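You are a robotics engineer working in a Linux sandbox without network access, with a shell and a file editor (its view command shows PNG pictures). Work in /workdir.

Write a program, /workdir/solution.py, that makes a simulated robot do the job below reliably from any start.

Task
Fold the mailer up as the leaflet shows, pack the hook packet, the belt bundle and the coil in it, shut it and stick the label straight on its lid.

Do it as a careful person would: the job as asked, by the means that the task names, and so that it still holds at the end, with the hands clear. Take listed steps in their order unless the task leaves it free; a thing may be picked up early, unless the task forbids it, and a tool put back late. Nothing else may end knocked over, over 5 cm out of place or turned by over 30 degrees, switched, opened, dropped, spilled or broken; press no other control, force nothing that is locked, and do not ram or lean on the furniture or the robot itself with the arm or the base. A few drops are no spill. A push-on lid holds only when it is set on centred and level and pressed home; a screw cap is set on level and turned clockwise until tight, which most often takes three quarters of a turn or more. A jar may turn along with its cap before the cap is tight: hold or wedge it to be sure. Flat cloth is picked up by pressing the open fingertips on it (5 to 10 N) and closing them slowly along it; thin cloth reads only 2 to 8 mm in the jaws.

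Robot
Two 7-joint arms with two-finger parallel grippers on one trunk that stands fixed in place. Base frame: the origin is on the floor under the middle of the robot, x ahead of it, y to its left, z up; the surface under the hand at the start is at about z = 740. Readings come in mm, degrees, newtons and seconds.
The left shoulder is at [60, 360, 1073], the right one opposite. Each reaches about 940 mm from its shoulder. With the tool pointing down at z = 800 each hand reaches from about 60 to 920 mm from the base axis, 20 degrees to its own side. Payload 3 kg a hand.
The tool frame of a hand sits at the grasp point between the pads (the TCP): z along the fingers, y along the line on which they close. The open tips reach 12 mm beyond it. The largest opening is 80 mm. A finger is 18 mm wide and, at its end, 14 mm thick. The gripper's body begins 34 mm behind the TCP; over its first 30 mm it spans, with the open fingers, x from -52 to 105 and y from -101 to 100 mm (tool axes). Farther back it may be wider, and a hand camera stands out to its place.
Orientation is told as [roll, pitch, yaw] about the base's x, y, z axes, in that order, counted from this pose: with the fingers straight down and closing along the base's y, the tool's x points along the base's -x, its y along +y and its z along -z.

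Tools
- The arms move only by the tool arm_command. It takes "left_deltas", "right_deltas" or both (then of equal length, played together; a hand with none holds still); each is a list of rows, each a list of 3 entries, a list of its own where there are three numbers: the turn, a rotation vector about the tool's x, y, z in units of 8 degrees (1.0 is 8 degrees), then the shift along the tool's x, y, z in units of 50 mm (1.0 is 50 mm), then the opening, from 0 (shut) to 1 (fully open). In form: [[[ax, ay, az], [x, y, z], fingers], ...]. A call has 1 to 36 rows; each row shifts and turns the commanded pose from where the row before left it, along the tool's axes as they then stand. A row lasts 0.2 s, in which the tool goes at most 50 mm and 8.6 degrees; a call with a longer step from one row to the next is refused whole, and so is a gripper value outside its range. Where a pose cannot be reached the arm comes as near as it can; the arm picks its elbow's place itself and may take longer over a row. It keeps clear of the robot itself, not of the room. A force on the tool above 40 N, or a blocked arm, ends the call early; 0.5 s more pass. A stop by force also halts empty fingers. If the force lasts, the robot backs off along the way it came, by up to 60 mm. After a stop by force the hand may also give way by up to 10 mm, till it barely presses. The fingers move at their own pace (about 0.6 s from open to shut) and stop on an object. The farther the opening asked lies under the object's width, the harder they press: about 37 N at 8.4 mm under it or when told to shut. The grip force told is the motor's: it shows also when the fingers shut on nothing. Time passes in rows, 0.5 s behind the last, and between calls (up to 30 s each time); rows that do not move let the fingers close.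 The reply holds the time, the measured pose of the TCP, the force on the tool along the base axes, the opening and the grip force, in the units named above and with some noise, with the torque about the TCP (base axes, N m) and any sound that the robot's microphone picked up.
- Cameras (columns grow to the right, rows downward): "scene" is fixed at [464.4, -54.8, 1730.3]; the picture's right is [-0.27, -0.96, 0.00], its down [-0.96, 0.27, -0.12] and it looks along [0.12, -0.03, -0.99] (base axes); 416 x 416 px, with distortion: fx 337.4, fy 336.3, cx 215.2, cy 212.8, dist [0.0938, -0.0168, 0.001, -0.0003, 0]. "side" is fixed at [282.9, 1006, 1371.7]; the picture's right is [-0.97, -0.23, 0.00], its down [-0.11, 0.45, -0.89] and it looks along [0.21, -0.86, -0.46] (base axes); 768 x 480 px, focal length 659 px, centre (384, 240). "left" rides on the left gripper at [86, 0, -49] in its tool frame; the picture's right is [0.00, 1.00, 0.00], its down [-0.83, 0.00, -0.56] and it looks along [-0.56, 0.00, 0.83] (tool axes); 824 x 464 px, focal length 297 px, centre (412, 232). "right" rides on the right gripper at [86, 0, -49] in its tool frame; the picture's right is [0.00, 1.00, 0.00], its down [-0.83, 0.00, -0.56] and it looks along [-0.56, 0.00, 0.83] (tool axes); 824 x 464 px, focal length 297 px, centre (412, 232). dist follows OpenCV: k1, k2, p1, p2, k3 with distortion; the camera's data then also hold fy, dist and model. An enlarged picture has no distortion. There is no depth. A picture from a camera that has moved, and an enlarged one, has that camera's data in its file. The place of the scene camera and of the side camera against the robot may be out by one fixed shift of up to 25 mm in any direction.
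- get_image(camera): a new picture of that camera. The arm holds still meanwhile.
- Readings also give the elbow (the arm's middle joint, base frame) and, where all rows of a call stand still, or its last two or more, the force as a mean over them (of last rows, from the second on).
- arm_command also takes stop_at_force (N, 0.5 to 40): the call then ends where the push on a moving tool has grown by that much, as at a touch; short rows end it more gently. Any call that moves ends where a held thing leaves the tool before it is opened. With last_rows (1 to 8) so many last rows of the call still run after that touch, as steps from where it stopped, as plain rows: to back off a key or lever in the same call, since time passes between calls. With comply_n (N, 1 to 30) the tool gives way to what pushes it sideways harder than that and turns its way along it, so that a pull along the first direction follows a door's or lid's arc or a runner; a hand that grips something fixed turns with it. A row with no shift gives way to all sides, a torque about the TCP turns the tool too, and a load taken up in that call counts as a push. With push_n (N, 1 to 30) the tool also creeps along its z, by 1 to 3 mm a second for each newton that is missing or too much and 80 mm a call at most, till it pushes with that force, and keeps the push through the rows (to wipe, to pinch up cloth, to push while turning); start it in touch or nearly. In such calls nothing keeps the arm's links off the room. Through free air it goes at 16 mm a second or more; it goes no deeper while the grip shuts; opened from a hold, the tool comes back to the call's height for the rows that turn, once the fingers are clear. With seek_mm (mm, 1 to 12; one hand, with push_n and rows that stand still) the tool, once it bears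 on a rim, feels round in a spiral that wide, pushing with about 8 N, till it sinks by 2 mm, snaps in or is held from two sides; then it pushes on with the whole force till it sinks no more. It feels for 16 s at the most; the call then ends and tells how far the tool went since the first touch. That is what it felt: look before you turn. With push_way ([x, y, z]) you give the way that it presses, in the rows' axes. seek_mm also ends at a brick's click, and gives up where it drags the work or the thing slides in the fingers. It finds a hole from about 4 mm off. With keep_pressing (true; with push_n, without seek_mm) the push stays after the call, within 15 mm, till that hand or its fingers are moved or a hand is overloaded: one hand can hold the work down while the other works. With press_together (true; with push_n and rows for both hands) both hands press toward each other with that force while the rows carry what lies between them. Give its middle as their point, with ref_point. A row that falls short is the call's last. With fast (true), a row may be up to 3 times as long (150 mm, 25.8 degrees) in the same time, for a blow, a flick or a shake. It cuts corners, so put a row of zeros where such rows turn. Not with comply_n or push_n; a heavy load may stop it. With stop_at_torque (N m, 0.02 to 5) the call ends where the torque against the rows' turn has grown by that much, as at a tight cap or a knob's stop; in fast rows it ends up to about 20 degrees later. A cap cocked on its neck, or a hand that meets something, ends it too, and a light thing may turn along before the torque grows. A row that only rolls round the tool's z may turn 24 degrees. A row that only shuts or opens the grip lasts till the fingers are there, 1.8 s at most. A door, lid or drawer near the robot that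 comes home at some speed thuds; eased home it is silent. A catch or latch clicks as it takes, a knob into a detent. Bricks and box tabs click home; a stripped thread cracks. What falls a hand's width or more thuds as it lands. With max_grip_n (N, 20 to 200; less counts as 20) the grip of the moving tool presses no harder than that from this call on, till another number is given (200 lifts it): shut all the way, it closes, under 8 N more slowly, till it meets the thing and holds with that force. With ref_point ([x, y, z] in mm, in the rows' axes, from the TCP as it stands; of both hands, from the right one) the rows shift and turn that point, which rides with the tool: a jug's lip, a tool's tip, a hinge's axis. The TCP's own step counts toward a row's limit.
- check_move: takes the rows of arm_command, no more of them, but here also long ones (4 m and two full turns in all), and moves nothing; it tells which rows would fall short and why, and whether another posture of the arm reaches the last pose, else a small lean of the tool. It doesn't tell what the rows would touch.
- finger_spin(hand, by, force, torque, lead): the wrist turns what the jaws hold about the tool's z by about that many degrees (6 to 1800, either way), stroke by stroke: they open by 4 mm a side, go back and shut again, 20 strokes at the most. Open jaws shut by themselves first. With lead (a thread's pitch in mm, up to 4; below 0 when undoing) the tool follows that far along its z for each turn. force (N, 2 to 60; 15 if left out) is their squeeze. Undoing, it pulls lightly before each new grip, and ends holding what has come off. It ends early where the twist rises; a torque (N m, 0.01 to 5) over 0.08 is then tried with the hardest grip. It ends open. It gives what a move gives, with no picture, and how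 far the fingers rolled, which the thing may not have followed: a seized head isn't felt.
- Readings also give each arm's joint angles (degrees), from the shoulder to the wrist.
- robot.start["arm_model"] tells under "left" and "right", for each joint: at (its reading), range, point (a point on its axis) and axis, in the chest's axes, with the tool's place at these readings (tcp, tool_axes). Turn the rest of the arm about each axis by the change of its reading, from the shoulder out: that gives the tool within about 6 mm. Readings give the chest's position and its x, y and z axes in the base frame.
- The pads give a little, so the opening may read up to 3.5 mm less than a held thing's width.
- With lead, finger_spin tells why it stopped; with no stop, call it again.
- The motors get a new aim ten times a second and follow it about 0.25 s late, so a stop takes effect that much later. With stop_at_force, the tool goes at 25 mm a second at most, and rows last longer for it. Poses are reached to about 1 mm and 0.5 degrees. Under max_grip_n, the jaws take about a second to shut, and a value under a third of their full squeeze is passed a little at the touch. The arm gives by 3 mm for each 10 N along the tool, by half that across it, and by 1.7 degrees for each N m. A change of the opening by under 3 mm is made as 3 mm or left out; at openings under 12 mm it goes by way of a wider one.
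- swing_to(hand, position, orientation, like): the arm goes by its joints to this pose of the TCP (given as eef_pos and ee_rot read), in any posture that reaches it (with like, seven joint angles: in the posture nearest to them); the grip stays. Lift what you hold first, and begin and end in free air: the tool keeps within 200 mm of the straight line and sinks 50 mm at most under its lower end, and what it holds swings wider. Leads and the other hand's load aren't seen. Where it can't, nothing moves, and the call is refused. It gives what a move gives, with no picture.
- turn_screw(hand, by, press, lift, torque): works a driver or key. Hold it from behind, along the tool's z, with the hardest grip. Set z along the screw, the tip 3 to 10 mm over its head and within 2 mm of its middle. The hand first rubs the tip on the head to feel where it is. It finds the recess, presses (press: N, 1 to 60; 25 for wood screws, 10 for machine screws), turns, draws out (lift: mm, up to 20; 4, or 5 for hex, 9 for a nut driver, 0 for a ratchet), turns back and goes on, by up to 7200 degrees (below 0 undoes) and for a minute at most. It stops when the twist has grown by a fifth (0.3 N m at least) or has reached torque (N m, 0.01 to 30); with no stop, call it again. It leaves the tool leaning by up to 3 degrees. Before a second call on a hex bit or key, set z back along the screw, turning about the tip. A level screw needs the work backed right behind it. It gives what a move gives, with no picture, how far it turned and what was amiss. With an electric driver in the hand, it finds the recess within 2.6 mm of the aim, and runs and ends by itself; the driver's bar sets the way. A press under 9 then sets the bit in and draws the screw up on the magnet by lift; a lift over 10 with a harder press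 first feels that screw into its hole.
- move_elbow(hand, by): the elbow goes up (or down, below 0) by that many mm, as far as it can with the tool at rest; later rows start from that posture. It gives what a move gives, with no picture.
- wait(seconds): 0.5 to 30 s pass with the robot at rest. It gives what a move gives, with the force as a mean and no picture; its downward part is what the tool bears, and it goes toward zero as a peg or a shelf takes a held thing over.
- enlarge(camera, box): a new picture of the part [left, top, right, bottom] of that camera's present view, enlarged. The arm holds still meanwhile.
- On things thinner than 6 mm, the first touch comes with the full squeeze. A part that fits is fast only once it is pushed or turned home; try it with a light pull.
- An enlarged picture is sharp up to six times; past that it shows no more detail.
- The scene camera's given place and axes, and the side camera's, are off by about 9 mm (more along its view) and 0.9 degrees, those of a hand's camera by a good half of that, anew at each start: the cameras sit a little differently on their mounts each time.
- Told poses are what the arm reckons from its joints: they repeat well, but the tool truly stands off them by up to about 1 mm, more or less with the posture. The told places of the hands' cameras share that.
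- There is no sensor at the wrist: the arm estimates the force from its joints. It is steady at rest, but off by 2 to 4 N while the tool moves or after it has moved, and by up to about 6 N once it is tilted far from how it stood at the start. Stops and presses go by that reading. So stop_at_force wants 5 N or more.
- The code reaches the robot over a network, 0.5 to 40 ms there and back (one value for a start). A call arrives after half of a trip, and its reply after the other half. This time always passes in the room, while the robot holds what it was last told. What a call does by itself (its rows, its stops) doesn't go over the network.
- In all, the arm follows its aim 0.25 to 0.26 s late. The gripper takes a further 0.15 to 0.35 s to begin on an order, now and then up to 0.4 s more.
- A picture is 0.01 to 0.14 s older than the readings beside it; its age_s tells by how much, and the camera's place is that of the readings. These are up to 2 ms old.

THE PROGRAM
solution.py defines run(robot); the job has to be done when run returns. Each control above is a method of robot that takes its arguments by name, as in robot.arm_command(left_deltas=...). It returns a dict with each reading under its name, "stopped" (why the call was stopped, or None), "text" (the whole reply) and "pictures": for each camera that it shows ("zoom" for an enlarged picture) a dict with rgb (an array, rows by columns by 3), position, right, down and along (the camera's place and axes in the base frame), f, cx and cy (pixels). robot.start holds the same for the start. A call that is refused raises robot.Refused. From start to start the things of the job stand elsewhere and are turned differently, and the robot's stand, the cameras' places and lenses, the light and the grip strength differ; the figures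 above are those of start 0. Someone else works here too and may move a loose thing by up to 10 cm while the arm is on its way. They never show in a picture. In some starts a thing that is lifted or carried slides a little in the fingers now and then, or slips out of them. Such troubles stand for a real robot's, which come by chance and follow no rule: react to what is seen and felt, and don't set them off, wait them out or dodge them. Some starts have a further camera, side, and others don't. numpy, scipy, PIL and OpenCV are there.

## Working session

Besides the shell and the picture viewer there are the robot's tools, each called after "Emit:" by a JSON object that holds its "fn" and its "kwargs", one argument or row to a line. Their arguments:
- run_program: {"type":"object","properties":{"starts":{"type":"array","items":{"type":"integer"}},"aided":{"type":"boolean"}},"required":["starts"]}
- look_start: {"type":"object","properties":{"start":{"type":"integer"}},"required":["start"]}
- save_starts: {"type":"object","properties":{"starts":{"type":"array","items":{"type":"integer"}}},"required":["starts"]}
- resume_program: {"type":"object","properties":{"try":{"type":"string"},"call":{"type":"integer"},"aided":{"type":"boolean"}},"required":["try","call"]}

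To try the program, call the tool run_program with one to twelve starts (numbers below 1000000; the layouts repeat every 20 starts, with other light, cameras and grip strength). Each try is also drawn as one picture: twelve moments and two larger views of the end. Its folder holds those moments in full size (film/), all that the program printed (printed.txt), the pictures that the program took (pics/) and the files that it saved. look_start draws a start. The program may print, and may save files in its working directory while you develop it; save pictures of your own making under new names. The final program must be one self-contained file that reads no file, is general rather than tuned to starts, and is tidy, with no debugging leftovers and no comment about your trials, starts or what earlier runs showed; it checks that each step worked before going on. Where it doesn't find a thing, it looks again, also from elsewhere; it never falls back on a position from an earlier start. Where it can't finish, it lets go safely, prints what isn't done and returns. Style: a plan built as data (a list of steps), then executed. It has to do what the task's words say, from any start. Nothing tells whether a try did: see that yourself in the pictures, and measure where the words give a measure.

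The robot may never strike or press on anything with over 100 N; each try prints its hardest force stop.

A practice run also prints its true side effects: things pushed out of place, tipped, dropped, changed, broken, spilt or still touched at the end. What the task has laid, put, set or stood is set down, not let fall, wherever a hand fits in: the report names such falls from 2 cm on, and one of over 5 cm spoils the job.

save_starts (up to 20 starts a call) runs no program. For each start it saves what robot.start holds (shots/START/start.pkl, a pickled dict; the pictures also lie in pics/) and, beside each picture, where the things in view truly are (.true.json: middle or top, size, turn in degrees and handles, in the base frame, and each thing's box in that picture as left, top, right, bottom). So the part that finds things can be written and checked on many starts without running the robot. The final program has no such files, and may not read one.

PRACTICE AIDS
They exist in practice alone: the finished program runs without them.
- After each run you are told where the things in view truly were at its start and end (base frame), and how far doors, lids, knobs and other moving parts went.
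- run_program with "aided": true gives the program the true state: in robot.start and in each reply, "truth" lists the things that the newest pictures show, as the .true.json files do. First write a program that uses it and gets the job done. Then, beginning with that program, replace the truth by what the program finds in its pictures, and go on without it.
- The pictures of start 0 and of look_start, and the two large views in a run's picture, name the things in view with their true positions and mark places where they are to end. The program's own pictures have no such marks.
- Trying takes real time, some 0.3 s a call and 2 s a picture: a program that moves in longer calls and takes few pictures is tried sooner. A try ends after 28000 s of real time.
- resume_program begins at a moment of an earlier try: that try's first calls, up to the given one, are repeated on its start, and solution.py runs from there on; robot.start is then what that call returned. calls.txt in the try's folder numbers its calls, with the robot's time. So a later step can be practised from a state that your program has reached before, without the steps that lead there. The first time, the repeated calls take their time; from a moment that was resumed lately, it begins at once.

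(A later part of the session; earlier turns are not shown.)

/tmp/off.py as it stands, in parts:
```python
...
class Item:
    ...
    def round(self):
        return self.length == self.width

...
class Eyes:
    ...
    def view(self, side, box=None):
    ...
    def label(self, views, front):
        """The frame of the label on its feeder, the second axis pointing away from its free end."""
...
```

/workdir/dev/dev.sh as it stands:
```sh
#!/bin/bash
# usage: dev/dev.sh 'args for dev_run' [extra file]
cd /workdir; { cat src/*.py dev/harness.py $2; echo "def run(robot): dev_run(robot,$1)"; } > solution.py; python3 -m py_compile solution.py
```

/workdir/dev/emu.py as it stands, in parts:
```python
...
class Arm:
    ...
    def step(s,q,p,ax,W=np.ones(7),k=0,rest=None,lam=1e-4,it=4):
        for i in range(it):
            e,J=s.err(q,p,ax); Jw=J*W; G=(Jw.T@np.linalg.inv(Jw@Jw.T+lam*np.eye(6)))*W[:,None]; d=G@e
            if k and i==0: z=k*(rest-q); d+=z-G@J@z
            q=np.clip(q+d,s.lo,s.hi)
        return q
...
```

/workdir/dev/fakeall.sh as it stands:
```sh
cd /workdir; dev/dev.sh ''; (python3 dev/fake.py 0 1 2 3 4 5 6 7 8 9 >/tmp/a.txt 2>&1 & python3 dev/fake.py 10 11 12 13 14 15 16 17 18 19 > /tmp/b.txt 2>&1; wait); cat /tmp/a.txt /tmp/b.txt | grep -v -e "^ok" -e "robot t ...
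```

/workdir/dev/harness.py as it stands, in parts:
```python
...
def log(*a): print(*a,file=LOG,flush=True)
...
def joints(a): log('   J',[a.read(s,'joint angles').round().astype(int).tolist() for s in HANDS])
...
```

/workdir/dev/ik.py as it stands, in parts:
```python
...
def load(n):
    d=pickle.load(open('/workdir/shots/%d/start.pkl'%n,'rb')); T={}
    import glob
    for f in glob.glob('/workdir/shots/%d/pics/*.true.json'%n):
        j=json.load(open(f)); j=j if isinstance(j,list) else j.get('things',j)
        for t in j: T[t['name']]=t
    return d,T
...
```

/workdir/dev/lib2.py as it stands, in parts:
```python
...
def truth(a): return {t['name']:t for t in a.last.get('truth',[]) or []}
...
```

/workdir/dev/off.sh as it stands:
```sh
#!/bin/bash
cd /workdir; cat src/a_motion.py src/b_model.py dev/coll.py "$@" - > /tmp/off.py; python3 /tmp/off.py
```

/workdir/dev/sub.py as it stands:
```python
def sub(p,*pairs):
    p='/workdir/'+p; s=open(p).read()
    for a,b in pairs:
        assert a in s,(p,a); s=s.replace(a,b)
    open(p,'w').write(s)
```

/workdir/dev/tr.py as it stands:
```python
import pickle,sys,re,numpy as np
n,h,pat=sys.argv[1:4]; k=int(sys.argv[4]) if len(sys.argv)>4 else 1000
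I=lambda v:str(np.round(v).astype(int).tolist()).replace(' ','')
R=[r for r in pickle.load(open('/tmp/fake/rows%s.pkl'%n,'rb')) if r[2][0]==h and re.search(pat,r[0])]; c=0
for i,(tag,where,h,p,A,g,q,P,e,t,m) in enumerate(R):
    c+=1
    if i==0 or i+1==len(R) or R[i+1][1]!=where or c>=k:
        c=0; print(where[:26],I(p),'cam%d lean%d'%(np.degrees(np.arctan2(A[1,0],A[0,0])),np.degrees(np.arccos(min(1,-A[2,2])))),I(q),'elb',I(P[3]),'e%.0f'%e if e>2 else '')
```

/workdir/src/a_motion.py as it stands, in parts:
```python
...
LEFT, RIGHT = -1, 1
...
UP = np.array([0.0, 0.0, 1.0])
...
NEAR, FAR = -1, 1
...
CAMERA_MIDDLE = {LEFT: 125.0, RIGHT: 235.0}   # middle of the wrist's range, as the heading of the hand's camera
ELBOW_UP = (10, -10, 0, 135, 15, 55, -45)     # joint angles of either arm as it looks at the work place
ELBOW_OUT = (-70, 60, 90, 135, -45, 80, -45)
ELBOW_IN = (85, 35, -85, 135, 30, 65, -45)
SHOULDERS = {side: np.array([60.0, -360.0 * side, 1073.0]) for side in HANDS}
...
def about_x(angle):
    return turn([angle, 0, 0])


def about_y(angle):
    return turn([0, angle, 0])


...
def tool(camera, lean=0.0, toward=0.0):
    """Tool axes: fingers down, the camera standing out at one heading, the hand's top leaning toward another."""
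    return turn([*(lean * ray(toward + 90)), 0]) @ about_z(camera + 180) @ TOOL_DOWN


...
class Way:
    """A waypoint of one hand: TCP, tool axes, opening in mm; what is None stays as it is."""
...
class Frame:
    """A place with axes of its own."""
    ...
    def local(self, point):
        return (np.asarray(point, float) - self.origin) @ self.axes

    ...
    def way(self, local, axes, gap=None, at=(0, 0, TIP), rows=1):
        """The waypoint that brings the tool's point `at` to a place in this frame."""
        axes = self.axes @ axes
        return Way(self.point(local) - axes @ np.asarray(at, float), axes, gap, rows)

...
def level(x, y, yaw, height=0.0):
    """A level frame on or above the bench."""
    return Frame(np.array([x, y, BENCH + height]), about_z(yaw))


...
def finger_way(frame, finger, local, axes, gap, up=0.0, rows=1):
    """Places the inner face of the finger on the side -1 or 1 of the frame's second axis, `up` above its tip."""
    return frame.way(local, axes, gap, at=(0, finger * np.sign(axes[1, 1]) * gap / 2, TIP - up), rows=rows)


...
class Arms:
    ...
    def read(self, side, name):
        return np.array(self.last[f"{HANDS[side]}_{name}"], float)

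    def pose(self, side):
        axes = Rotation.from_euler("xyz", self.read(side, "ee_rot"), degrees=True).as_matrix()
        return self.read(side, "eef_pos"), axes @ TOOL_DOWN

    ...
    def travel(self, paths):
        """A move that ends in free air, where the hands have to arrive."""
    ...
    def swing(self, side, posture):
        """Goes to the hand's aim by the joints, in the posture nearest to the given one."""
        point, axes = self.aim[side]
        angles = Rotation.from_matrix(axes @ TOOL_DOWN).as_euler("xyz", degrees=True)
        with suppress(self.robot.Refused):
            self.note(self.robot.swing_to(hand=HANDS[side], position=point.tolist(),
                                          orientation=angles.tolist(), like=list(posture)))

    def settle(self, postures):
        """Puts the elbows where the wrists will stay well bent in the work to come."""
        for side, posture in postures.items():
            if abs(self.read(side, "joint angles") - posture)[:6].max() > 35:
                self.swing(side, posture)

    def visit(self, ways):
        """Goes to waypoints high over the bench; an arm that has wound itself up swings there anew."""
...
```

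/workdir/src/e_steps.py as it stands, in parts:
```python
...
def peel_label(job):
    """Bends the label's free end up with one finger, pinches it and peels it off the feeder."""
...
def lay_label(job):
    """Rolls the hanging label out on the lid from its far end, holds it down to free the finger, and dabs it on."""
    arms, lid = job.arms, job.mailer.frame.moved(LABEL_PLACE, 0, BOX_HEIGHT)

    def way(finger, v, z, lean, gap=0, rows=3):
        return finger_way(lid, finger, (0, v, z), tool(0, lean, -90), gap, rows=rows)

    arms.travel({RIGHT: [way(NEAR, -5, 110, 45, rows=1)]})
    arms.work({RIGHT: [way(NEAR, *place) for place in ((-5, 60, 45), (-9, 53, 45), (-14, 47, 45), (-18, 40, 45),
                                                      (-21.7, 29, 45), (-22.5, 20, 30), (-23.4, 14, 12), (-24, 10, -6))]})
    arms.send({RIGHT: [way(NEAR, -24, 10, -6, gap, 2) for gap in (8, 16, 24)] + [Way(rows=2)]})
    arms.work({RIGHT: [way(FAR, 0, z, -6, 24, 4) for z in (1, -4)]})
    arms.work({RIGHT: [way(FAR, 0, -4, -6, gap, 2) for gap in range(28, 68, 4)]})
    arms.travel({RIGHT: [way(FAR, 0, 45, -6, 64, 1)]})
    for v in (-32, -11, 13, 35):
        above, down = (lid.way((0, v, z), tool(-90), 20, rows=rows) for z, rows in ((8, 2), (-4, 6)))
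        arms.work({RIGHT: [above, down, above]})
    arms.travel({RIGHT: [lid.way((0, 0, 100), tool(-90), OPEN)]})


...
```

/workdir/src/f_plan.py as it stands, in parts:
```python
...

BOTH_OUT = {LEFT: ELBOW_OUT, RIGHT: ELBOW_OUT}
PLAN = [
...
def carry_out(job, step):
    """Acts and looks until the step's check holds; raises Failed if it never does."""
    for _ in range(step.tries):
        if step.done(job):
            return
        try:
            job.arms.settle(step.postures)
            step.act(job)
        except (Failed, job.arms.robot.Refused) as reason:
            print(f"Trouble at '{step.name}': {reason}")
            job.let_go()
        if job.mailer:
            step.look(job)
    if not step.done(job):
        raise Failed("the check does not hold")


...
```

```bash
cd /workdir && python3 - <<'E'
import sys; sys.path.insert(0,'dev')
from sub import sub
sub('src/a_motion.py',
("(10, -10, 0, 135, 15, 55, -45)  ","(10, -12, 0, 136, 15, 54, -45)  "),
("(-70, 60, 90, 135, -45, 80, -45)","(-80, 60, 100, 136, -46, 72, -45)"),
("(85, 35, -85, 135, 30, 65, -45)","(100, 35, -100, 135, 40, 66, -45)"),
("[:6].max() > 35:","[:6].max() > 25:"))
sub('src/f_plan.py',("BOTH_OUT = {LEFT: ELBOW_OUT, RIGHT: ELBOW_OUT}","BOTH_UP = {LEFT: ELBOW_UP, RIGHT: ELBOW_UP}"),("BOTH_OUT","BOTH_UP"))
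sub('src/e_steps.py',("""    arms.travel({RIGHT: [way(NEAR, -5, 110, 45, rows=1)]})
""","""    arms.travel({RIGHT: [Way(arms.aim[RIGHT][0] + 80 * UP)]})
    arms.settle({RIGHT: ELBOW_OUT})
    arms.travel({RIGHT: [way(NEAR, -5, 110, 45, rows=1)]})
"""))
E
bash dev/fakeall.sh 2>&1 | cut -c1-200
```

```text
ind everything l j6 47(0) med 47 margin 12 j4(9) elbow z1366 y313 
ind everything r j6 47(0) med 48 margin 31 j4(15) elbow z1359 y291 
e things aside l j6 4(10) med 32 margin 4 j4(13) elbow z1114 y264 
e things aside r j6 48(17) med 56 margin 31 j4(15) elbow z1368 y311 
e bench's edge l j6 -5(14) med 2 margin 2 j4(14) elbow z1172 y168 
e bench's edge r j6 -7(8) med 6 margin 1 j4(13) elbow z1145 y170 
 front wall up l j6 -3(2) med 10 margin 10 j4(17) elbow z1207 y209 
 front wall up r j6 -6(17) med 16 margin 0 j3(17) elbow z1148 y83 | err 17:7 j3 fold_front:1210
e back wall up r j6 23(15) med 27 margin 20 j4(10) elbow z1222 y215 
e back wall up l j6 41(8) med 55 margin 22 j4(15) elbow z1133 y301 
e left ears in r j6 -33(7) med 1 margin 0 j6(7) elbow z1200 y162 | err 7:551 j6 views:877 13:554 j6 views:877 15:546 j6 views:877
e left ears in l j6 -33(2) med 5 margin 0 j6(2) elbow z1091 y91 | err 2:1017 j6 views:877 9:1022 j6 views:877 11:1022 j6 views:877 12:1012 j6 views:877
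 right ears in l j6 28(7) med 32 margin 10 j4(9) elbow z1179 y476 
 right ears in r j6 6(1) med 7 margin 17 j4(10) elbow z1193 y56 
the right wall l j6 17(10) med 25 margin 10 j4(9) elbow z1160 y459 
the right wall r j6 15(2) med 18 margin 19 j4(10) elbow z1270 y152 
 the left wall r j6 19(3) med 21 margin 17 j4(10) elbow z1197 y312 
 the left wall l j6 11(9) med 16 margin 19 j4(10) elbow z1324 y241 
he belt bundle l j6 28(3) med 34 margin 10 j4(4) elbow z1089 y368 
he belt bundle r j6 61(2) med 65 margin 37 j4(10) elbow z1263 y488 
 pack the coil l j6 44(13) med 60 margin 1 j2(2) elbow z1066 y376 
 pack the coil r j6 61(2) med 65 margin 37 j4(10) elbow z1263 y488 
he hook packet l j6 30(4) med 59 margin 0 j2(8) elbow z1030 y363 | err 8:3 j2 views:877
he hook packet r j6 61(2) med 65 margin 37 j4(10) elbow z1263 y488 
e left wing in r j6 22(3) med 24 margin 17 j4(10) elbow z1200 y312 
e left wing in l j6 49(11) med 50 margin 33 j4(11) elbow z1301 y320 
 right wing in l j6 24(11) med 25 margin 12 j4(11) elbow z1145 y73 
 right wing in r j6 50(0) med 50 margin 33 j4(0) elbow z1309 y312 
 the tuck flap l j6 25(0) med 25 margin 12 j4(11) elbow z1142 y73 
 the tuck flap r j6 37(0) med 38 margin 36 j4(15) elbow z1223 y336 
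  shut the lid l j6 25(3) med 26 margin 5 j4(11) elbow z1131 y75 
  shut the lid r j6 31(0) med 31 margin 29 j4(8) elbow z1158 y295 
k the label on r j6 10(2) med 29 margin 0 j4(8) elbow z1124 y293 | err 8:11 j4 lay_label:1534
k the label on l j6 59(3) med 60 margin 21 j1(8) elbow z1382 y255 
```

```bash
cd /workdir && python3 dev/tr.py 7 r 'back wall' 100 | tail -2; python3 dev/tr.py 7 r 'left ears' 8 | head -8; echo; python3 dev/tr.py 2 l 'left ears' 12; python3 dev/tr.py 8 r 'label' 12 | head -14
```

```text
fold_back:1270 [483,-215,892] cam-90 lean0 [-70,32,85,144,-49,44,-36] elb [198,-496,1336] 
views:877/look [515,-225,1047] cam-90 lean13 [-88,46,108,136,-36,61,-48] elb [146,-569,1309] 
take:323/hold_front [506,-215,1034] cam-89 lean14 [-88,46,108,138,-38,57,-46] elb [145,-568,1310] 
take:323/hold_front [394,-90,860] cam-86 lean19 [-18,10,42,156,-62,-2,-6] elb [188,-343,1373] 
take:323/hold_front [408,-73,800] cam-86 lean19 [13,24,13,137,-114,-4,47] elb [255,-297,1328] 
take:324/hold_front [408,-73,800] cam-86 lean19 [13,24,13,137,-114,-4,47] elb [255,-297,1328] 
hold_front:1279/fold_ears [421,-73,801] cam-90 lean14 [54,37,-32,122,-116,-33,62] elb [239,-188,1285] e52
leave:333/fold_ears [421,-73,801] cam-90 lean14 [50,36,-28,122,-119,-33,64] elb [245,-198,1288] e20
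leave:334/fold_ears [421,-91,869] cam-90 lean14 [52,26,-31,122,-133,-33,76] elb [219,-226,1325] e91
views:877/look [473,-165,967] cam-90 lean14 [33,17,-20,112,-154,-33,88] elb [216,-291,1351] e311

hook_back_ear:1305/fold_ea [463,394,1043] cam93 lean14 [116,33,-131,143,40,71,-125] elb [60,219,1367] 
hook_back_ear:1305/fold_ea [500,387,958] cam175 lean30 [91,13,-106,140,48,64,-52] elb [138,311,1386] 
hook_back_ear:1305/fold_ea [537,380,872] cam-109 lean47 [111,-28,-126,134,31,48,36] elb [190,515,1329] 
hook_back_ear:1305/fold_ea [543,312,768] cam-89 lean50 [125,-46,-134,131,32,33,45] elb [260,545,1253] 
hook_back_ear:1306/fold_ea [489,295,768] cam-89 lean50 [120,-44,-130,141,36,28,40] elb [241,551,1266] 
hook_back_ear:1306/fold_ea [489,295,768] cam-89 lean50 [120,-44,-130,141,36,28,40] elb [241,551,1266] 
hook_back_ear:1308/fold_ea [495,379,868] cam-89 lean50 [106,-24,-124,140,36,50,42] elb [172,507,1342] 
fold_ears:1338 [454,365,879] cam-157 lean13 [105,9,-105,154,40,35,-12] elb [130,313,1388] 
fold_ears:1338 [440,360,882] cam-179 lean0 [112,18,-105,158,35,32,-25] elb [104,258,1380] 
push_ear:1328/fold_ears [405,344,790] cam-179 lean0 [52,15,-37,160,49,12,-33] elb [188,277,1362] 
push_ear:1329/fold_ears [463,271,789] cam-179 lean3 [53,20,-33,149,51,19,-27] elb [200,247,1345] 
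push_ear:1329/fold_ears [448,257,789] cam-179 lean3 [55,19,-32,151,52,18,-25] elb [192,246,1349] 
push_ear:1331/fold_ears [467,348,869] cam-179 lean2 [66,0,-64,155,7,25,-5] elb [142,358,1389] 
push_ear:1328/fold_ears [533,344,797] cam-179 lean28 [42,28,-30,134,141,8,-122] elb [244,250,1319] 
push_ear:1329/fold_ears [500,274,791] cam-179 lean6 [-23,41,45,121,126,-32,-120] elb [313,406,1275] 
push_ear:1329/fold_ears [513,258,789] cam-179 lean6 [-21,44,44,116,129,-33,-123] elb [324,400,1260] e24
push_ear:1331/fold_ears [496,347,871] cam-179 lean6 [-42,32,54,122,141,-33,-142] elb [259,449,1316] e83
views:877/look [516,388,1020] cam103 lean12 [-74,62,101,104,136,-33,-209] elb [211,601,1233] e843
views:877/look [520,395,1047] cam90 lean13 [-79,89,118,104,130,-33,-209] elb [193,655,1117] e1017
views:877/peel_label [494,-250,1040] cam-91 lean13 [-92,53,110,139,-42,65,-44] elb [128,-600,1284] 
views:877/peel_label [386,-516,934] cam-113 lean3 [-135,56,106,156,-64,68,-45] elb [-59,-593,1268] 
peel_label:1517/stick_labe [365,-488,851] cam-113 lean4 [-132,54,90,163,-83,53,-36] elb [-48,-605,1260] 
peel_label:1518/stick_labe [378,-493,831] cam-113 lean29 [-134,57,77,167,-132,43,-10] elb [-72,-614,1229] 
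peel_label:1518/stick_labe [390,-499,852] cam-113 lean29 [-135,56,82,166,-125,42,-13] elb [-72,-608,1239] 
peel_label:1519/stick_labe [371,-490,840] cam-113 lean30 [-137,56,79,169,-130,42,-11] elb [-82,-604,1237] 
peel_label:1519/stick_labe [365,-488,836] cam-113 lean30 [-138,56,78,170,-132,42,-11] elb [-85,-603,1236] 
peel_label:1520/stick_labe [384,-496,925] cam-113 lean30 [-150,56,103,171,-104,41,-25] elb [-120,-556,1262] 
peel_label:1520/stick_labe [384,-496,945] cam-113 lean30 [-154,59,108,172,-97,42,-29] elb [-134,-544,1259] 
lay_label:1532/stick_label [384,-496,1025] cam-113 lean30 [-158,68,126,171,-75,52,-41] elb [-170,-526,1234] 
lay_label:1534/stick_label [441,-67,938] cam-91 lean43 [-53,39,97,150,-106,61,29] elb [240,-464,1325] 
lay_label:1534/stick_label [447,-30,931] cam-90 lean44 [-42,37,89,145,-107,62,31] elb [259,-426,1324] 
lay_label:1535/stick_label [434,-30,861] cam-90 lean45 [-29,41,75,145,-116,64,40] elb [295,-399,1297] 
lay_label:1535/stick_label [434,-30,838] cam-90 lean12 [-35,53,74,136,-86,56,8] elb [325,-446,1244] 
```

```bash
cd /workdir && python3 - <<'E'
import sys; sys.path.insert(0,'dev')
from sub import sub
sub('src/a_motion.py',
("(-80, 60, 100, 136, -46, 72, -45)","(-65, 65, 85, 135, -50, 88, -45)"),
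("(100, 35, -100, 135, 40, 66, -45)","(70, 55, -80, 135, 45, 85, -45)"),
('''    def settle(self, postures):
        """Puts the elbows where the wrists will stay well bent in the work to come."""
        for side, posture in postures.items():
            if abs(self.read(side, "joint angles") - posture)[:6].max() > 25:
                self.swing(side, posture)

''',''))
sub('src/f_plan.py',("""            job.arms.settle(step.postures)
""","""            for side, posture in step.postures.items():
                job.arms.swing(side, posture)
"""))
sub('src/e_steps.py',("""    arms.travel({RIGHT: [Way(arms.aim[RIGHT][0] + 80 * UP)]})
    arms.settle({RIGHT: ELBOW_OUT})
""",""))
E
bash dev/fakeall.sh 2>&1 | cut -c1-200
```

```text
ind everything l j6 47(0) med 47 margin 12 j4(9) elbow z1366 y313 
ind everything r j6 47(0) med 48 margin 31 j4(15) elbow z1359 y291 
e things aside l j6 16(10) med 42 margin 6 j4(13) elbow z1099 y410 
e things aside r j6 48(17) med 56 margin 31 j4(15) elbow z1368 y311 
e bench's edge l j6 -5(14) med 2 margin 2 j4(14) elbow z1172 y168 
e bench's edge r j6 -7(8) med 8 margin 1 j4(13) elbow z1145 y181 
 front wall up l j6 -3(2) med 10 margin 10 j4(17) elbow z1213 y226 
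 front wall up r j6 10(7) med 17 margin 4 j4(8) elbow z1148 y119 
e back wall up r j6 41(6) med 42 margin 21 j4(10) elbow z1196 y237 
e back wall up l j6 53(1) med 55 margin 22 j4(15) elbow z1133 y315 
e left ears in r j6 38(2) med 42 margin 17 j4(10) elbow z1164 y340 
e left ears in l j6 35(1) med 37 margin 14 j4(9) elbow z1123 y37 
 right ears in l j6 44(1) med 47 margin 10 j4(12) elbow z1108 y537 
 right ears in r j6 25(9) med 32 margin 19 j4(10) elbow z1127 y40 
the right wall l j6 37(1) med 41 margin 10 j4(12) elbow z1083 y537 
the right wall r j6 15(2) med 18 margin 19 j4(10) elbow z1270 y152 
 the left wall r j6 30(2) med 34 margin 17 j4(10) elbow z1140 y340 
 the left wall l j6 11(9) med 16 margin 19 j4(10) elbow z1324 y241 
he belt bundle l j6 42(1) med 49 margin 3 j2(13) elbow z1024 y413 
he belt bundle r j6 66(9) med 72 margin 30 j2(10) elbow z1214 y503 
 pack the coil l j6 51(4) med 56 margin 3 j4(15) elbow z1099 y387 
 pack the coil r j6 66(9) med 72 margin 30 j2(10) elbow z1214 y503 
he hook packet l j6 42(5) med 58 margin 1 j2(12) elbow z1067 y405 
he hook packet r j6 66(9) med 72 margin 30 j2(10) elbow z1214 y503 
e left wing in r j6 33(9) med 42 margin 17 j4(10) elbow z1164 y340 
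e left wing in l j6 49(11) med 50 margin 33 j4(11) elbow z1301 y320 
 right wing in l j6 41(11) med 42 margin 12 j4(11) elbow z1067 y76 
 right wing in r j6 50(0) med 50 margin 33 j4(0) elbow z1309 y312 
 the tuck flap l j6 41(11) med 42 margin 12 j4(11) elbow z1067 y76 
 the tuck flap r j6 51(0) med 51 margin 30 j2(0) elbow z1197 y357 
  shut the lid l j6 41(11) med 42 margin 6 j4(11) elbow z1067 y85 
  shut the lid r j6 52(0) med 52 margin 25 j2(11) elbow z1139 y303 
k the label on r j6 45(7) med 50 margin 0 j2(5) elbow z1019 y349 | err 5:8 j2 views:871 6:13 j2 views:871 8:48 j4 lay_label:1526 19:5 j2 views:871
k the label on l j6 69(0) med 69 margin 36 j4(11) elbow z1354 y195 
```

```bash
cd /workdir && python3 - <<'E'
import sys; sys.path.insert(0,'dev')
from sub import sub
sub('src/e_steps.py',("""    arms.travel({RIGHT: [way(NEAR, -5, 110, 45, rows=1)]})
""","""    arms.travel({RIGHT: [lid.way((220, 30, 130), tool(0)), way(NEAR, -5, 110, 45, rows=1)]})
"""))
E
cat > /tmp/x.py <<'E'
def peeltest(job,R):
    a=job.arms; a.swing(RIGHT,ELBOW_OUT); joints(a)
    work=a.work
    def w(*p,**k):
        work(*p,**k); job.eyes.view(RIGHT); t=R.truth['label']; log('    label',job.label.local(t['centre']).round(),t['yaw'],t['tilt'],t['at']); joints(a)
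    a.work=w
    try: peel_label(job)
    finally: a.work=work
    a.travel({RIGHT:[level(520,-150,-90).way((0,0,200),tool(0,45,-90))]}); joints(a)
    job.eyes.view(LEFT); t=R.truth['label']; log('in hand',Frame(*a.pose(RIGHT)).local(t['centre']).round(),t['yaw'],t['tilt'],t['at'])
E
dev/dev.sh 'last=0,after=peeltest' /tmp/x.py
```

```text
(no output)
```

Emit:
{"fn": "run_program", "kwargs": {
  "starts": [8,14,5],
  "aided": true
}}

```text
start 8: the program ran to its end; ended at 52 s after 24 calls; force stops 0; side effects: none; picture: runs/077_start8/film.png
truly, at the start (base frame, mm): mailer middle [526.0, -182.0, 741.0], turned 89.0 degrees; hook packet middle [310.0, 327.0, 748.0], turned -56.0 degrees; mailer inside top [522.0, -182.0, 743.0], turned 89.0 degrees; belt bundle middle [483.0, 300.0, 748.0], turned 152.0 degrees; coil middle [404.0, 148.0, 748.0], turned 119.0 degrees; label middle [393.0, -500.0, 815.0], turned -114.0 degrees; mailer left front ear middle [610.0, -308.0, 741.0], turned to -0.0 degrees (shut 90.0, open 0.0); mailer left wall top middle [522.0, -358.0, 741.0], turned to 0.0 degrees (shut 90.0, open 0.0); mailer left outer wall middle [523.0, -320.0, 741.0], turned to -0.0 degrees (shut 90.0, open 0.0); mailer left inner wall middle [521.0, -395.0, 741.0], turned to 0.0 degrees (shut 90.0, open 0.0); mailer front wall middle [614.0, -184.0, 741.0], turned to 0.0 degrees (shut 90.0, open 0.0); mailer left back ear middle [436.0, -304.0, 741.0], turned to 0.0 degrees (shut 90.0, open 0.0); label feeder middle [427.0, -516.0, 777.0], turned -114.0 degrees; mailer right inner wall middle [531.0, 31.0, 741.0], turned to 0.0 degrees (shut 90.0, open 0.0); mailer right wall top middle [530.0, -7.0, 741.0], turned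 to 0.0 degrees (shut 90.0, open 0.0); mailer back wall middle [437.0, -180.0, 741.0], turned to -0.0 degrees (shut 90.0, open 0.0)
truly, at the end (base frame, mm): mailer middle [526.0, -182.0, 741.0], turned 89.0 degrees; hook packet middle [310.0, 327.0, 748.0], turned -56.0 degrees; mailer inside top [522.0, -182.0, 743.0], turned 89.0 degrees; belt bundle middle [483.0, 300.0, 748.0], turned 152.0 degrees; coil middle [404.0, 148.0, 748.0], turned 119.0 degrees; label middle [393.0, -500.0, 815.0], turned -114.0 degrees; label feeder middle [427.0, -516.0, 777.0], turned -114.0 degrees; mailer left inner wall middle [521.0, -395.0, 741.0], turned to 0.0 degrees (shut 90.0, open 0.0); mailer left lid wing middle [348.0, -296.0, 741.0], turned to 0.0 degrees (shut 90.0, open 0.0); mailer left back ear middle [436.0, -304.0, 741.0], turned to 0.0 degrees (shut 90.0, open 0.0); mailer left wall top middle [522.0, -358.0, 741.0], turned to 0.0 degrees (shut 90.0, open 0.0); mailer left outer wall middle [523.0, -320.0, 741.0], turned to -0.0 degrees (shut 90.0, open 0.0); mailer right inner wall middle [531.0, 31.0, 741.0], turned to 0.0 degrees (shut 90.0, open 0.0); mailer right wall top middle [530.0, -7.0, 741.0], turned to 0.0 degrees (shut 90.0, open 0.0); mailer right outer wall middle [529.0, -44.0, 741.0], turned to -0.0 degrees (shut 90.0, open 0.0); mailer right back ear middle [442.0, -57.0, 741.0], turned to 0.0 degrees (shut 90.0, open 0.0)
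truly, parts that move: mailer left front ear turns from 90 (shut) to 0 (open) degrees: -0 at the start, -0 to -0 on the way, -0 at the end; mailer left wall top turns from 90 (shut) to 0 (open) degrees: 0 at the start, 0 to 0 on the way, 0 at the end; mailer left outer wall turns from 90 (shut) to 0 (open) degrees: -0 at the start, -0 to -0 on the way, -0 at the end; mailer left inner wall turns from 90 (shut) to 0 (open) degrees: 0 at the start, 0 to 0 on the way, 0 at the end; mailer front wall turns from 90 (shut) to 0 (open) degrees: 0 at the start, 0 to 0 on the way, 0 at the end; mailer left back ear turns from 90 (shut) to 0 (open) degrees: 0 at the start, 0 to 0 on the way, 0 at the end; mailer right inner wall turns from 90 (shut) to 0 (open) degrees: 0 at the start, 0 to 0 on the way, 0 at the end; mailer right wall top turns from 90 (shut) to 0 (open) degrees: 0 at the start, 0 to 0 on the way, 0 at the end
GAVE UP at find everything : stopped in row 3 (right hand): the arm was blocked (arm near the robot's body); the commanded pose is now the measured one

start 14: the program ran to its end; ended at 59 s after 26 calls; force stops 0; side effects: sample label is still touched; picture: runs/077_start14/film.png
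truly, at the start (base frame, mm): mailer middle [604.0, -7.0, 741.0], turned 156.0 degrees; hook packet middle [704.0, 199.0, 748.0], turned -134.0 degrees; mailer inside top [602.0, -11.0, 743.0], turned 156.0 degrees; belt bundle middle [597.0, 343.0, 748.0], turned 29.0 degrees; coil middle [433.0, 246.0, 748.0], turned 62.0 degrees; label middle [431.0, -437.0, 815.0], turned -127.0 degrees; mailer tuck flap middle [499.0, -244.0, 741.0], turned to -0.0 degrees (shut 90.0, open 0.0); mailer lid middle [532.0, -168.0, 741.0], turned to -0.0 degrees (shut 90.0, open 0.0); mailer left lid wing middle [640.0, -215.0, 741.0], turned to 0.0 degrees (shut 90.0, open 0.0); mailer back wall middle [568.0, -88.0, 741.0], turned to -0.0 degrees (shut 90.0, open 0.0); mailer right lid wing middle [425.0, -120.0, 741.0], turned to 0.0 degrees (shut 90.0, open 0.0); mailer left back ear middle [681.0, -137.0, 741.0], turned to 0.0 degrees (shut 90.0, open 0.0); mailer right front ear middle [526.0, 122.0, 741.0], turned to -0.0 degrees (shut 90.0, open 0.0); mailer right back ear middle [455.0, -37.0, 741.0], turned to 0.0 degrees (shut 90.0, open 0.0); label feeder middle [461.0, -461.0, 777.0], turned -127.0 degrees; mailer right inner wall middle [409.0, 79.0, 741.0], turned to 0.0 degrees (shut 90.0, open 0.0)
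truly, at the end (base frame, mm): mailer middle [604.0, -7.0, 741.0], turned 156.0 degrees; hook packet middle [704.0, 199.0, 748.0], turned -134.0 degrees; mailer inside top [602.0, -11.0, 743.0], turned 156.0 degrees; belt bundle middle [597.0, 343.0, 748.0], turned 29.0 degrees; coil middle [433.0, 246.0, 748.0], turned 62.0 degrees; label middle [538.0, -150.0, 918.0], turned -90.0 degrees; mailer lid middle [532.0, -168.0, 741.0], turned to -0.0 degrees (shut 90.0, open 0.0); mailer back wall middle [568.0, -88.0, 741.0], turned to -0.0 degrees (shut 90.0, open 0.0); mailer right lid wing middle [425.0, -120.0, 741.0], turned to 0.0 degrees (shut 90.0, open 0.0); mailer tuck flap middle [499.0, -244.0, 741.0], turned to -0.0 degrees (shut 90.0, open 0.0); mailer right back ear middle [455.0, -37.0, 741.0], turned to 0.0 degrees (shut 90.0, open 0.0); mailer left lid wing middle [640.0, -215.0, 741.0], turned to 0.0 degrees (shut 90.0, open 0.0); mailer left back ear middle [681.0, -137.0, 741.0], turned to 0.0 degrees (shut 90.0, open 0.0); mailer right outer wall middle [477.0, 49.0, 741.0], turned to -0.0 degrees (shut 90.0, open 0.0); mailer right wall top middle [443.0, 64.0, 741.0], turned to 0.0 degrees (shut 90.0, open 0.0); mailer left outer wall middle [730.0, -63.0, 741.0], turned to -0.0 degrees (shut 90.0, open 0.0)
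truly, parts that move: mailer tuck flap turns from 90 (shut) to 0 (open) degrees: -0 at the start, -0 to -0 on the way, -0 at the end; mailer lid turns from 90 (shut) to 0 (open) degrees: -0 at the start, -0 to -0 on the way, -0 at the end; mailer left lid wing turns from 90 (shut) to 0 (open) degrees: 0 at the start, 0 to 0 on the way, 0 at the end; mailer back wall turns from 90 (shut) to 0 (open) degrees: -0 at the start, -0 to -0 on the way, -0 at the end; mailer right lid wing turns from 90 (shut) to 0 (open) degrees: 0 at the start, 0 to 0 on the way, 0 at the end; mailer left back ear turns from 90 (shut) to 0 (open) degrees: 0 at the start, 0 to 0 on the way, 0 at the end; mailer right front ear turns from 90 (shut) to 0 (open) degrees: -0 at the start, -0 to -0 on the way, -0 at the end; mailer right back ear turns from 90 (shut) to 0 (open) degrees: 0 at the start, 0 to 0 on the way, 0 at the end
ok to step 0

start 5: the program ran to its end; ended at 59 s after 26 calls; force stops 0; side effects: sample label is still touched; picture: runs/077_start5/film.png
truly, at the start (base frame, mm): mailer middle [474.0, -111.0, 741.0], turned -86.0 degrees; hook packet middle [418.0, 236.0, 748.0], turned -163.0 degrees; mailer inside top [478.0, -111.0, 743.0], turned -86.0 degrees; belt bundle middle [637.0, 129.0, 748.0], turned 68.0 degrees; coil middle [380.0, 138.0, 748.0], turned -50.0 degrees; label middle [549.0, -457.0, 815.0], turned -66.0 degrees; mailer right outer wall middle [484.0, -249.0, 741.0], turned to -0.0 degrees (shut 90.0, open 0.0); mailer right wall top middle [487.0, -286.0, 741.0], turned to 0.0 degrees (shut 90.0, open 0.0); mailer right back ear middle [570.0, -228.0, 741.0], turned to 0.0 degrees (shut 90.0, open 0.0); mailer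 right inner wall middle [490.0, -323.0, 741.0], turned to 0.0 degrees (shut 90.0, open 0.0); mailer right front ear middle [396.0, -241.0, 741.0], turned to -0.0 degrees (shut 90.0, open 0.0); mailer left inner wall middle [459.0, 102.0, 741.0], turned to 0.0 degrees (shut 90.0, open 0.0); mailer back wall middle [563.0, -105.0, 741.0], turned to -0.0 degrees (shut 90.0, open 0.0); mailer right lid wing middle [657.0, -215.0, 741.0], turned to 0.0 degrees (shut 90.0, open 0.0); label feeder middle [584.0, -442.0, 777.0], turned -66.0 degrees; mailer left wall top middle [461.0, 64.0, 741.0], turned to 0.0 degrees (shut 90.0, open 0.0)
truly, at the end (base frame, mm): mailer middle [474.0, -111.0, 741.0], turned -86.0 degrees; hook packet middle [418.0, 236.0, 748.0], turned -163.0 degrees; mailer inside top [478.0, -111.0, 743.0], turned -86.0 degrees; belt bundle middle [637.0, 129.0, 748.0], turned 68.0 degrees; coil middle [380.0, 138.0, 748.0], turned -50.0 degrees; label middle [537.0, -149.0, 918.0], turned -90.0 degrees; mailer back wall middle [563.0, -105.0, 741.0], turned to -0.0 degrees (shut 90.0, open 0.0); mailer right back ear middle [570.0, -228.0, 741.0], turned to 0.0 degrees (shut 90.0, open 0.0); mailer right outer wall middle [484.0, -249.0, 741.0], turned to -0.0 degrees (shut 90.0, open 0.0); mailer front wall middle [386.0, -117.0, 741.0], turned to 0.0 degrees (shut 90.0, open 0.0); mailer right wall top middle [487.0, -286.0, 741.0], turned to 0.0 degrees (shut 90.0, open 0.0); mailer right front ear middle [396.0, -241.0, 741.0], turned to -0.0 degrees (shut 90.0, open 0.0); mailer lid middle [649.0, -98.0, 741.0], turned to -0.0 degrees (shut 90.0, open 0.0); mailer right lid wing middle [657.0, -215.0, 741.0], turned to 0.0 degrees (shut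 90.0, open 0.0); mailer left back ear middle [552.0, 19.0, 741.0], turned to 0.0 degrees (shut 90.0, open 0.0); mailer right inner wall middle [490.0, -323.0, 741.0], turned to 0.0 degrees (shut 90.0, open 0.0)
truly, parts that move: mailer right outer wall turns from 90 (shut) to 0 (open) degrees: -0 at the start, -0 to -0 on the way, -0 at the end; mailer right wall top turns from 90 (shut) to 0 (open) degrees: 0 at the start, 0 to 0 on the way, 0 at the end; mailer right back ear turns from 90 (shut) to 0 (open) degrees: 0 at the start, 0 to 0 on the way, 0 at the end; mailer right inner wall turns from 90 (shut) to 0 (open) degrees: 0 at the start, 0 to 0 on the way, 0 at the end; mailer right front ear turns from 90 (shut) to 0 (open) degrees: -0 at the start, -0 to -0 on the way, -0 at the end; mailer left inner wall turns from 90 (shut) to 0 (open) degrees: 0 at the start, 0 to 0 on the way, 0 at the end; mailer back wall turns from 90 (shut) to 0 (open) degrees: -0 at the start, -0 to -0 on the way, -0 at the end; mailer right lid wing turns from 90 (shut) to 0 (open) degrees: 0 at the start, 0 to 0 on the way, 0 at the end
ok to step 0
```

```bash
cd /workdir; for s in 8 14 5; do sed -n '/^-- saved/,$p' runs/077_start$s/log.txt | cut -c1-230; echo; done; tail -22 runs/077_start8/log.txt | cut -c1-260; ls runs/077_start14/pics | tail -8; cat dev/tile.py
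```

```text
-- saved s0 at call 12, real 55 s
 13  35.8 peeltest:1716 R[0,-1,0] w80.0 J[-108,67,110,138,-48,78,-59] >526,-182,741 y89 t0 
   J [[26, -5, 8, 130, 17, 48, -66], [-108, 67, 110, 138, -48, 78, -59]]
 14  37.9 views:871/peel_label R[1,-2,-1] w80.0 J[-133,62,105,156,-68,73,-42] >526,-182,741 y89 t0 
 16  41.9 w:1719/peel_label R[0,-2,2] w64.0 J[-140,19,103,167,-54,22,-52] >526,-182,741 y89 t0 
    label [-1.  0. -0.] -114.0 0 41.9
   J [[26, -5, 8, 130, 16, 48, -66], [-140, 19, 103, 167, -54, 22, -52]]
 18  43.6 w:1719/peel_label R[-1,0,-4] w64.0 m29 J[-155,3,117,169,-62,0,-43] >526,-182,741 y89 t0  right hand out of reach, approached as far as the arm can: row 3 (row 3: the arm can't take that pose from this posture; short by 7
    label [-1.  0. -0.] -114.0 0 43.6
   J [[26, -5, 8, 130, 16, 48, -66], [-155, 3, 117, 169, -62, 0, -43]]
 20  48.3 w:1719/peel_label R[-1,-2,0] w0.0 m9 J[-156,4,117,170,-63,0,-40] >526,-182,741 y89 t0 
    label [-1.  0. -0.] -114.0 0 48.3
   J [[26, -5, 8, 130, 17, 48, -66], [-156, 4, 117, 170, -63, 0, -40]]
 22  49.5 w:1719/peel_label R[-2,0,-1] w0.0 m100 J[-155,6,116,170,-62,3,-42] >526,-182,741 y89 t0  stopped in row 3 (right hand): the arm was blocked (arm near the robot's body); the commanded pose is now the measured one
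!! GAVE UP at find everything : stopped in row 3 (right hand): the arm was blocked (arm near the robot's body); the commanded pose is now the measured one
 23  51.2 let_go:911 R[-2,0,-1] w30.0 J[-155,6,115,170,-61,2,-43] >526,-182,741 y89 t0 
 24  51.9 let_go:913 R[-2,0,-1] w30.0 m154 J[-155,6,115,170,-61,3,-43] >526,-182,741 y89 t0  stopped in row 1 (right hand): the arm was blocked (arm near the robot's body); the commanded pose is now the measured one

-- saved s0 at call 12, real 54 s
 13  34.4 peeltest:1716 R[-2,-2,-3] w80.0 J[-76,61,100,121,-50,73,-47] >604,-7,741 y156 t0 
   J [[12, 1, 4, 122, 17, 54, -84], [-76, 61, 100, 121, -50, 73, -47]]
 14  37.0 views:871/peel_label R[0,-1,1] w80.0 J[-120,56,104,154,-64,70,-20] >604,-7,741 y156 t0 
 16  41.2 w:1719/peel_label R[0,-1,0] w64.0 J[-129,8,112,164,-75,20,0] >604,-7,741 y156 t0 
    label [-0.  0. -0.] -127.0 0 41.2
   J [[12, 1, 4, 122, 17, 54, -84], [-129, 8, 112, 164, -75, 20, 0]]
 18  46.3 w:1719/peel_label R[-1,0,1] w64.0 J[-134,-2,117,156,-123,10,52] >604,-7,741 y156 t0 
    label [ 0.  6. 13.] -127.0 0 46.3
   J [[12, 1, 4, 122, 17, 54, -84], [-134, -2, 117, 156, -123, 10, 52]]
 20  51.0 w:1719/peel_label R[3,-5,6] w0.4 m2 J[-132,-3,119,158,-129,12,62] >604,-7,741 y156 t0 
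    label [ 1. -8. 26.] -128.0 60 51.0
   J [[12, 1, 4, 122, 17, 54, -84], [-132, -3, 119, 158, -129, 12, 62]]
 22  54.4 w:1719/peel_label R[-2,-2,-1] w0.4 J[-153,32,134,168,-85,31,2] >604,-7,741 y156 t0 
    label [-0.  8. 94.] -127.0 64 54.4
   J [[12, 1, 4, 122, 17, 54, -84], [-153, 32, 134, 168, -85, 31, 2]]
 25  58.6 peeltest:1723 R[1,-3,1] w0.4 J[-112,2,134,145,-110,18,36] >604,-7,741 y156 t0 
   J [[12, 1, 4, 122, 17, 54, -84], [-112, 2, 134, 145, -110, 18, 36]]
in hand [ 1.  3. 41.] -90.0 51 58.6
!! ok to step 0

-- saved s0 at call 12, real 56 s
 13  35.7 peeltest:1716 R[1,0,-2] w80.0 J[-94,69,108,134,-52,79,-48] >474,-111,741 y-86 t0 
   J [[20, -6, 5, 132, 17, 50, -76], [-94, 69, 108, 134, -52, 79, -48]]
 14  37.8 views:871/peel_label R[0,0,0] w80.0 J[-95,68,93,130,-75,79,-79] >474,-111,741 y-86 t0 
 16  41.4 w:1719/peel_label R[2,-2,2] w63.9 J[-113,81,75,145,-103,44,-79] >474,-111,741 y-86 t0 
    label [-1. -0. -0.] -66.0 0 41.4
   J [[20, -6, 5, 132, 17, 50, -76], [-113, 81, 75, 145, -103, 44, -79]]
 18  46.5 w:1719/peel_label R[2,-2,0] w63.9 J[-108,82,76,141,-103,46,-77] >474,-111,741 y-86 t0 
    label [-1.  5. 13.] -66.0 0 46.5
   J [[20, -6, 5, 132, 17, 50, -76], [-108, 82, 76, 141, -103, 46, -77]]
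 20  51.1 w:1719/peel_label R[6,-1,2] w0.3 J[-112,82,73,144,-105,44,-79] >474,-111,741 y-86 t0 
    label [-1.  5. 14.] -66.0 0 51.1
   J [[20, -6, 5, 132, 17, 50, -76], [-112, 82, 73, 144, -105, 44, -79]]
 22  54.6 w:1719/peel_label R[1,-1,-2] w0.3 J[-113,78,90,145,-88,51,-80] >474,-111,741 y-86 t0 
    label [-2.  8. 95.] -66.0 64 54.6
   J [[20, -6, 5, 132, 17, 50, -76], [-113, 78, 90, 145, -88, 51, -80]]
 25  58.8 peeltest:1723 R[2,-3,1] w0.3 J[-68,72,94,152,-124,75,6] >474,-111,741 y-86 t0 
   J [[20, -6, 5, 132, 17, 50, -76], [-68, 72, 94, 152, -124, 75, 6]]
in hand [-1.  4. 40.] -90.0 51 58.8
!! ok to step 0

edge 221.25 back 785.0 spot (np.int64(480), 0) mount {-1: [1.7, 6.2, 2.2, 0.4, -0.9, -0.2], 1: [0.5, 0.4, -4.3, -0.4, 0.2, 0.5]}
   belt bundle [-1.3, -0.1, -74.9]
   coil [-1.1, -0.4, 1.9]
   hook packet [-1.6, -0.6, -0.6]
   label [-1.3, -1.0, -0.6]
-- saved s0 at call 12, real 55 s
 13  35.8 peeltest:1716 R[0,-1,0] w80.0 J[-108,67,110,138,-48,78,-59] >526,-182,741 y89 t0 
   J [[26, -5, 8, 130, 17, 48, -66], [-108, 67, 110, 138, -48, 78, -59]]
 14  37.9 views:871/peel_label R[1,-2,-1] w80.0 J[-133,62,105,156,-68,73,-42] >526,-182,741 y89 t0 
 16  41.9 w:1719/peel_label R[0,-2,2] w64.0 J[-140,19,103,167,-54,22,-52] >526,-182,741 y89 t0 
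    label [-1.  0. -0.] -114.0 0 41.9
   J [[26, -5, 8, 130, 16, 48, -66], [-140, 19, 103, 167, -54, 22, -52]]
 18  43.6 w:1719/peel_label R[-1,0,-4] w64.0 m29 J[-155,3,117,169,-62,0,-43] >526,-182,741 y89 t0  right hand out of reach, approached as far as the arm can: row 3 (row 3: the arm can't take that pose from this posture; short by 7.0 mm and 6.0 degre
    label [-1.  0. -0.] -114.0 0 43.6
   J [[26, -5, 8, 130, 16, 48, -66], [-155, 3, 117, 169, -62, 0, -43]]
 20  48.3 w:1719/peel_label R[-1,-2,0] w0.0 m9 J[-156,4,117,170,-63,0,-40] >526,-182,741 y89 t0 
    label [-1.  0. -0.] -114.0 0 48.3
   J [[26, -5, 8, 130, 17, 48, -66], [-156, 4, 117, 170, -63, 0, -40]]
 22  49.5 w:1719/peel_label R[-2,0,-1] w0.0 m100 J[-155,6,116,170,-62,3,-42] >526,-182,741 y89 t0  stopped in row 3 (right hand): the arm was blocked (arm near the robot's body); the commanded pose is now the measured one
!! GAVE UP at find everything : stopped in row 3 (right hand): the arm was blocked (arm near the robot's body); the commanded pose is now the measured one
 23  51.2 let_go:911 R[-2,0,-1] w30.0 J[-155,6,115,170,-61,2,-43] >526,-182,741 y89 t0 
 24  51.9 let_go:913 R[-2,0,-1] w30.0 m154 J[-155,6,115,170,-61,3,-43] >526,-182,741 y89 t0  stopped in row 1 (right hand): the arm was blocked (arm near the robot's body); the commanded pose is now the measured one
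026_right.json
026_right.png
029_right.json
029_right.png
030_right.json
030_right.png
032_left.json
032_left.png
import sys,glob,numpy as np
from PIL import Image
# tile.py cols width names... (names inside the newest run, or paths)
import os
run=os.environ.get('RUN') or sorted(glob.glob('/workdir/runs/*'),key=os.path.getmtime)[-1]
cols=int(sys.argv[1]); w=int(sys.argv[2]); fs=[]
for n in sys.argv[3:]:
    fs+= sorted(glob.glob(n)) if n.startswith('/') else sorted(glob.glob(f'{run}/{n}.png'))
from PIL import ImageDraw
ims=[]
for f in fs:
    i=Image.open(f).convert('RGB'); i=i.resize((w,int(i.height*w/i.width)),Image.LANCZOS); ImageDraw.Draw(i).text((3,3),os.path.basename(f)[:-4],fill=(255,0,0)); ims.append(i)
rows=[ims[i:i+cols] for i in range(0,len(ims),cols)]
H=[max(i.height for i in r) for r in rows]
o=Image.new('RGB',(cols*w,sum(H)))
for k,r in enumerate(rows):
    for j,i in enumerate(r): o.paste(i,(j*w,sum(H[:k])))
o.save('/workdir/dev/t.png'); print(run,len(fs),o.size)
```

```bash
cd /workdir && RUN=/workdir/runs/077_start14 python3 dev/tile.py 3 600 'pics/02[4-9]_right' 'pics/030_right' 'pics/032_left' && dev/off.sh <<'E'
import json,glob
def room(way):
    x, y, z = (SHOULDERS[RIGHT] - way.point) @ way.axes
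    return np.hypot(np.hypot(x, y) - 88, z + 207)
for n in (8,14,9,12,16,6,2,19):
    T={}
    for f in glob.glob('/workdir/shots/%d/pics/*.true.json'%n):
        j=json.load(open(f)); T.update({t['name']:t for t in (j if isinstance(j,list) else j.get('things',j))})
    L=level(*T['label']['centre'][:2],T['label']['yaw'],75); o='%2d'%n
    for th in (15,22,30):
        o+=' |'
        for ro in (0,20,30,40,50):
            A=about_x(th)@about_y(-ro)@tool(0)
            o+=' %d/%d/%d'%tuple(room(finger_way(L,NEAR,(0,v,z),A,g,12)) for v,z,g in((-56,8,64),(-30.6,20.6,0),(10,70,0)))
    print(o)
print(np.round(about_x(30)@tool(0)-tool(0,30,-90),3).max())
E
```

```text
/workdir/runs/077_start14 5 (1800, 674)
 8 | 207/201/232 218/212/243 232/226/255 251/245/272 274/268/292 | 192/188/214 202/198/225 216/212/238 235/232/256 261/257/279 | 182/182/198 188/187/208 200/199/221 220/220/241 247/247/266
14 | 231/226/254 270/265/293 297/292/318 327/322/345 358/354/373 | 217/213/237 255/251/276 282/279/302 314/311/331 347/345/362 | 204/204/221 240/239/259 268/268/286 301/301/318 337/336/351
 9 | 248/241/274 268/262/294 285/280/310 307/302/329 332/327/352 | 231/227/255 250/246/275 268/265/292 292/288/314 319/316/338 | 218/218/239 234/233/257 252/251/275 276/275/298 306/305/325
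12 | 271/265/299 271/265/297 278/272/303 290/283/313 306/300/327 | 254/250/279 255/251/280 262/258/286 275/270/298 292/288/314 | 240/240/263 241/241/264 247/247/271 260/259/283 278/278/301
16 | 285/279/311 314/308/340 335/330/359 360/355/382 387/382/406 | 269/265/293 296/293/321 319/315/342 345/342/367 374/371/393 | 254/253/276 279/278/303 302/301/325 330/329/351 361/360/381
 6 | 294/289/314 265/259/280 259/253/271 257/251/266 258/252/266 | 281/278/299 255/252/268 252/249/261 252/248/259 252/249/260 | 268/268/284 248/248/259 249/249/255 249/250/255 248/248/255
 2 | 326/321/347 376/372/397 406/402/425 438/435/455 471/468/486 | 312/309/331 361/359/381 393/390/411 426/424/443 461/459/475 | 298/298/317 347/347/366 380/379/397 415/414/430 451/451/465
19 | 348/343/373 328/322/351 325/319/346 326/319/346 331/324/349 | 332/328/356 315/311/336 313/309/333 315/311/334 320/316/339 | 317/316/339 304/304/324 303/303/322 305/304/324 310/309/329
0.0
```

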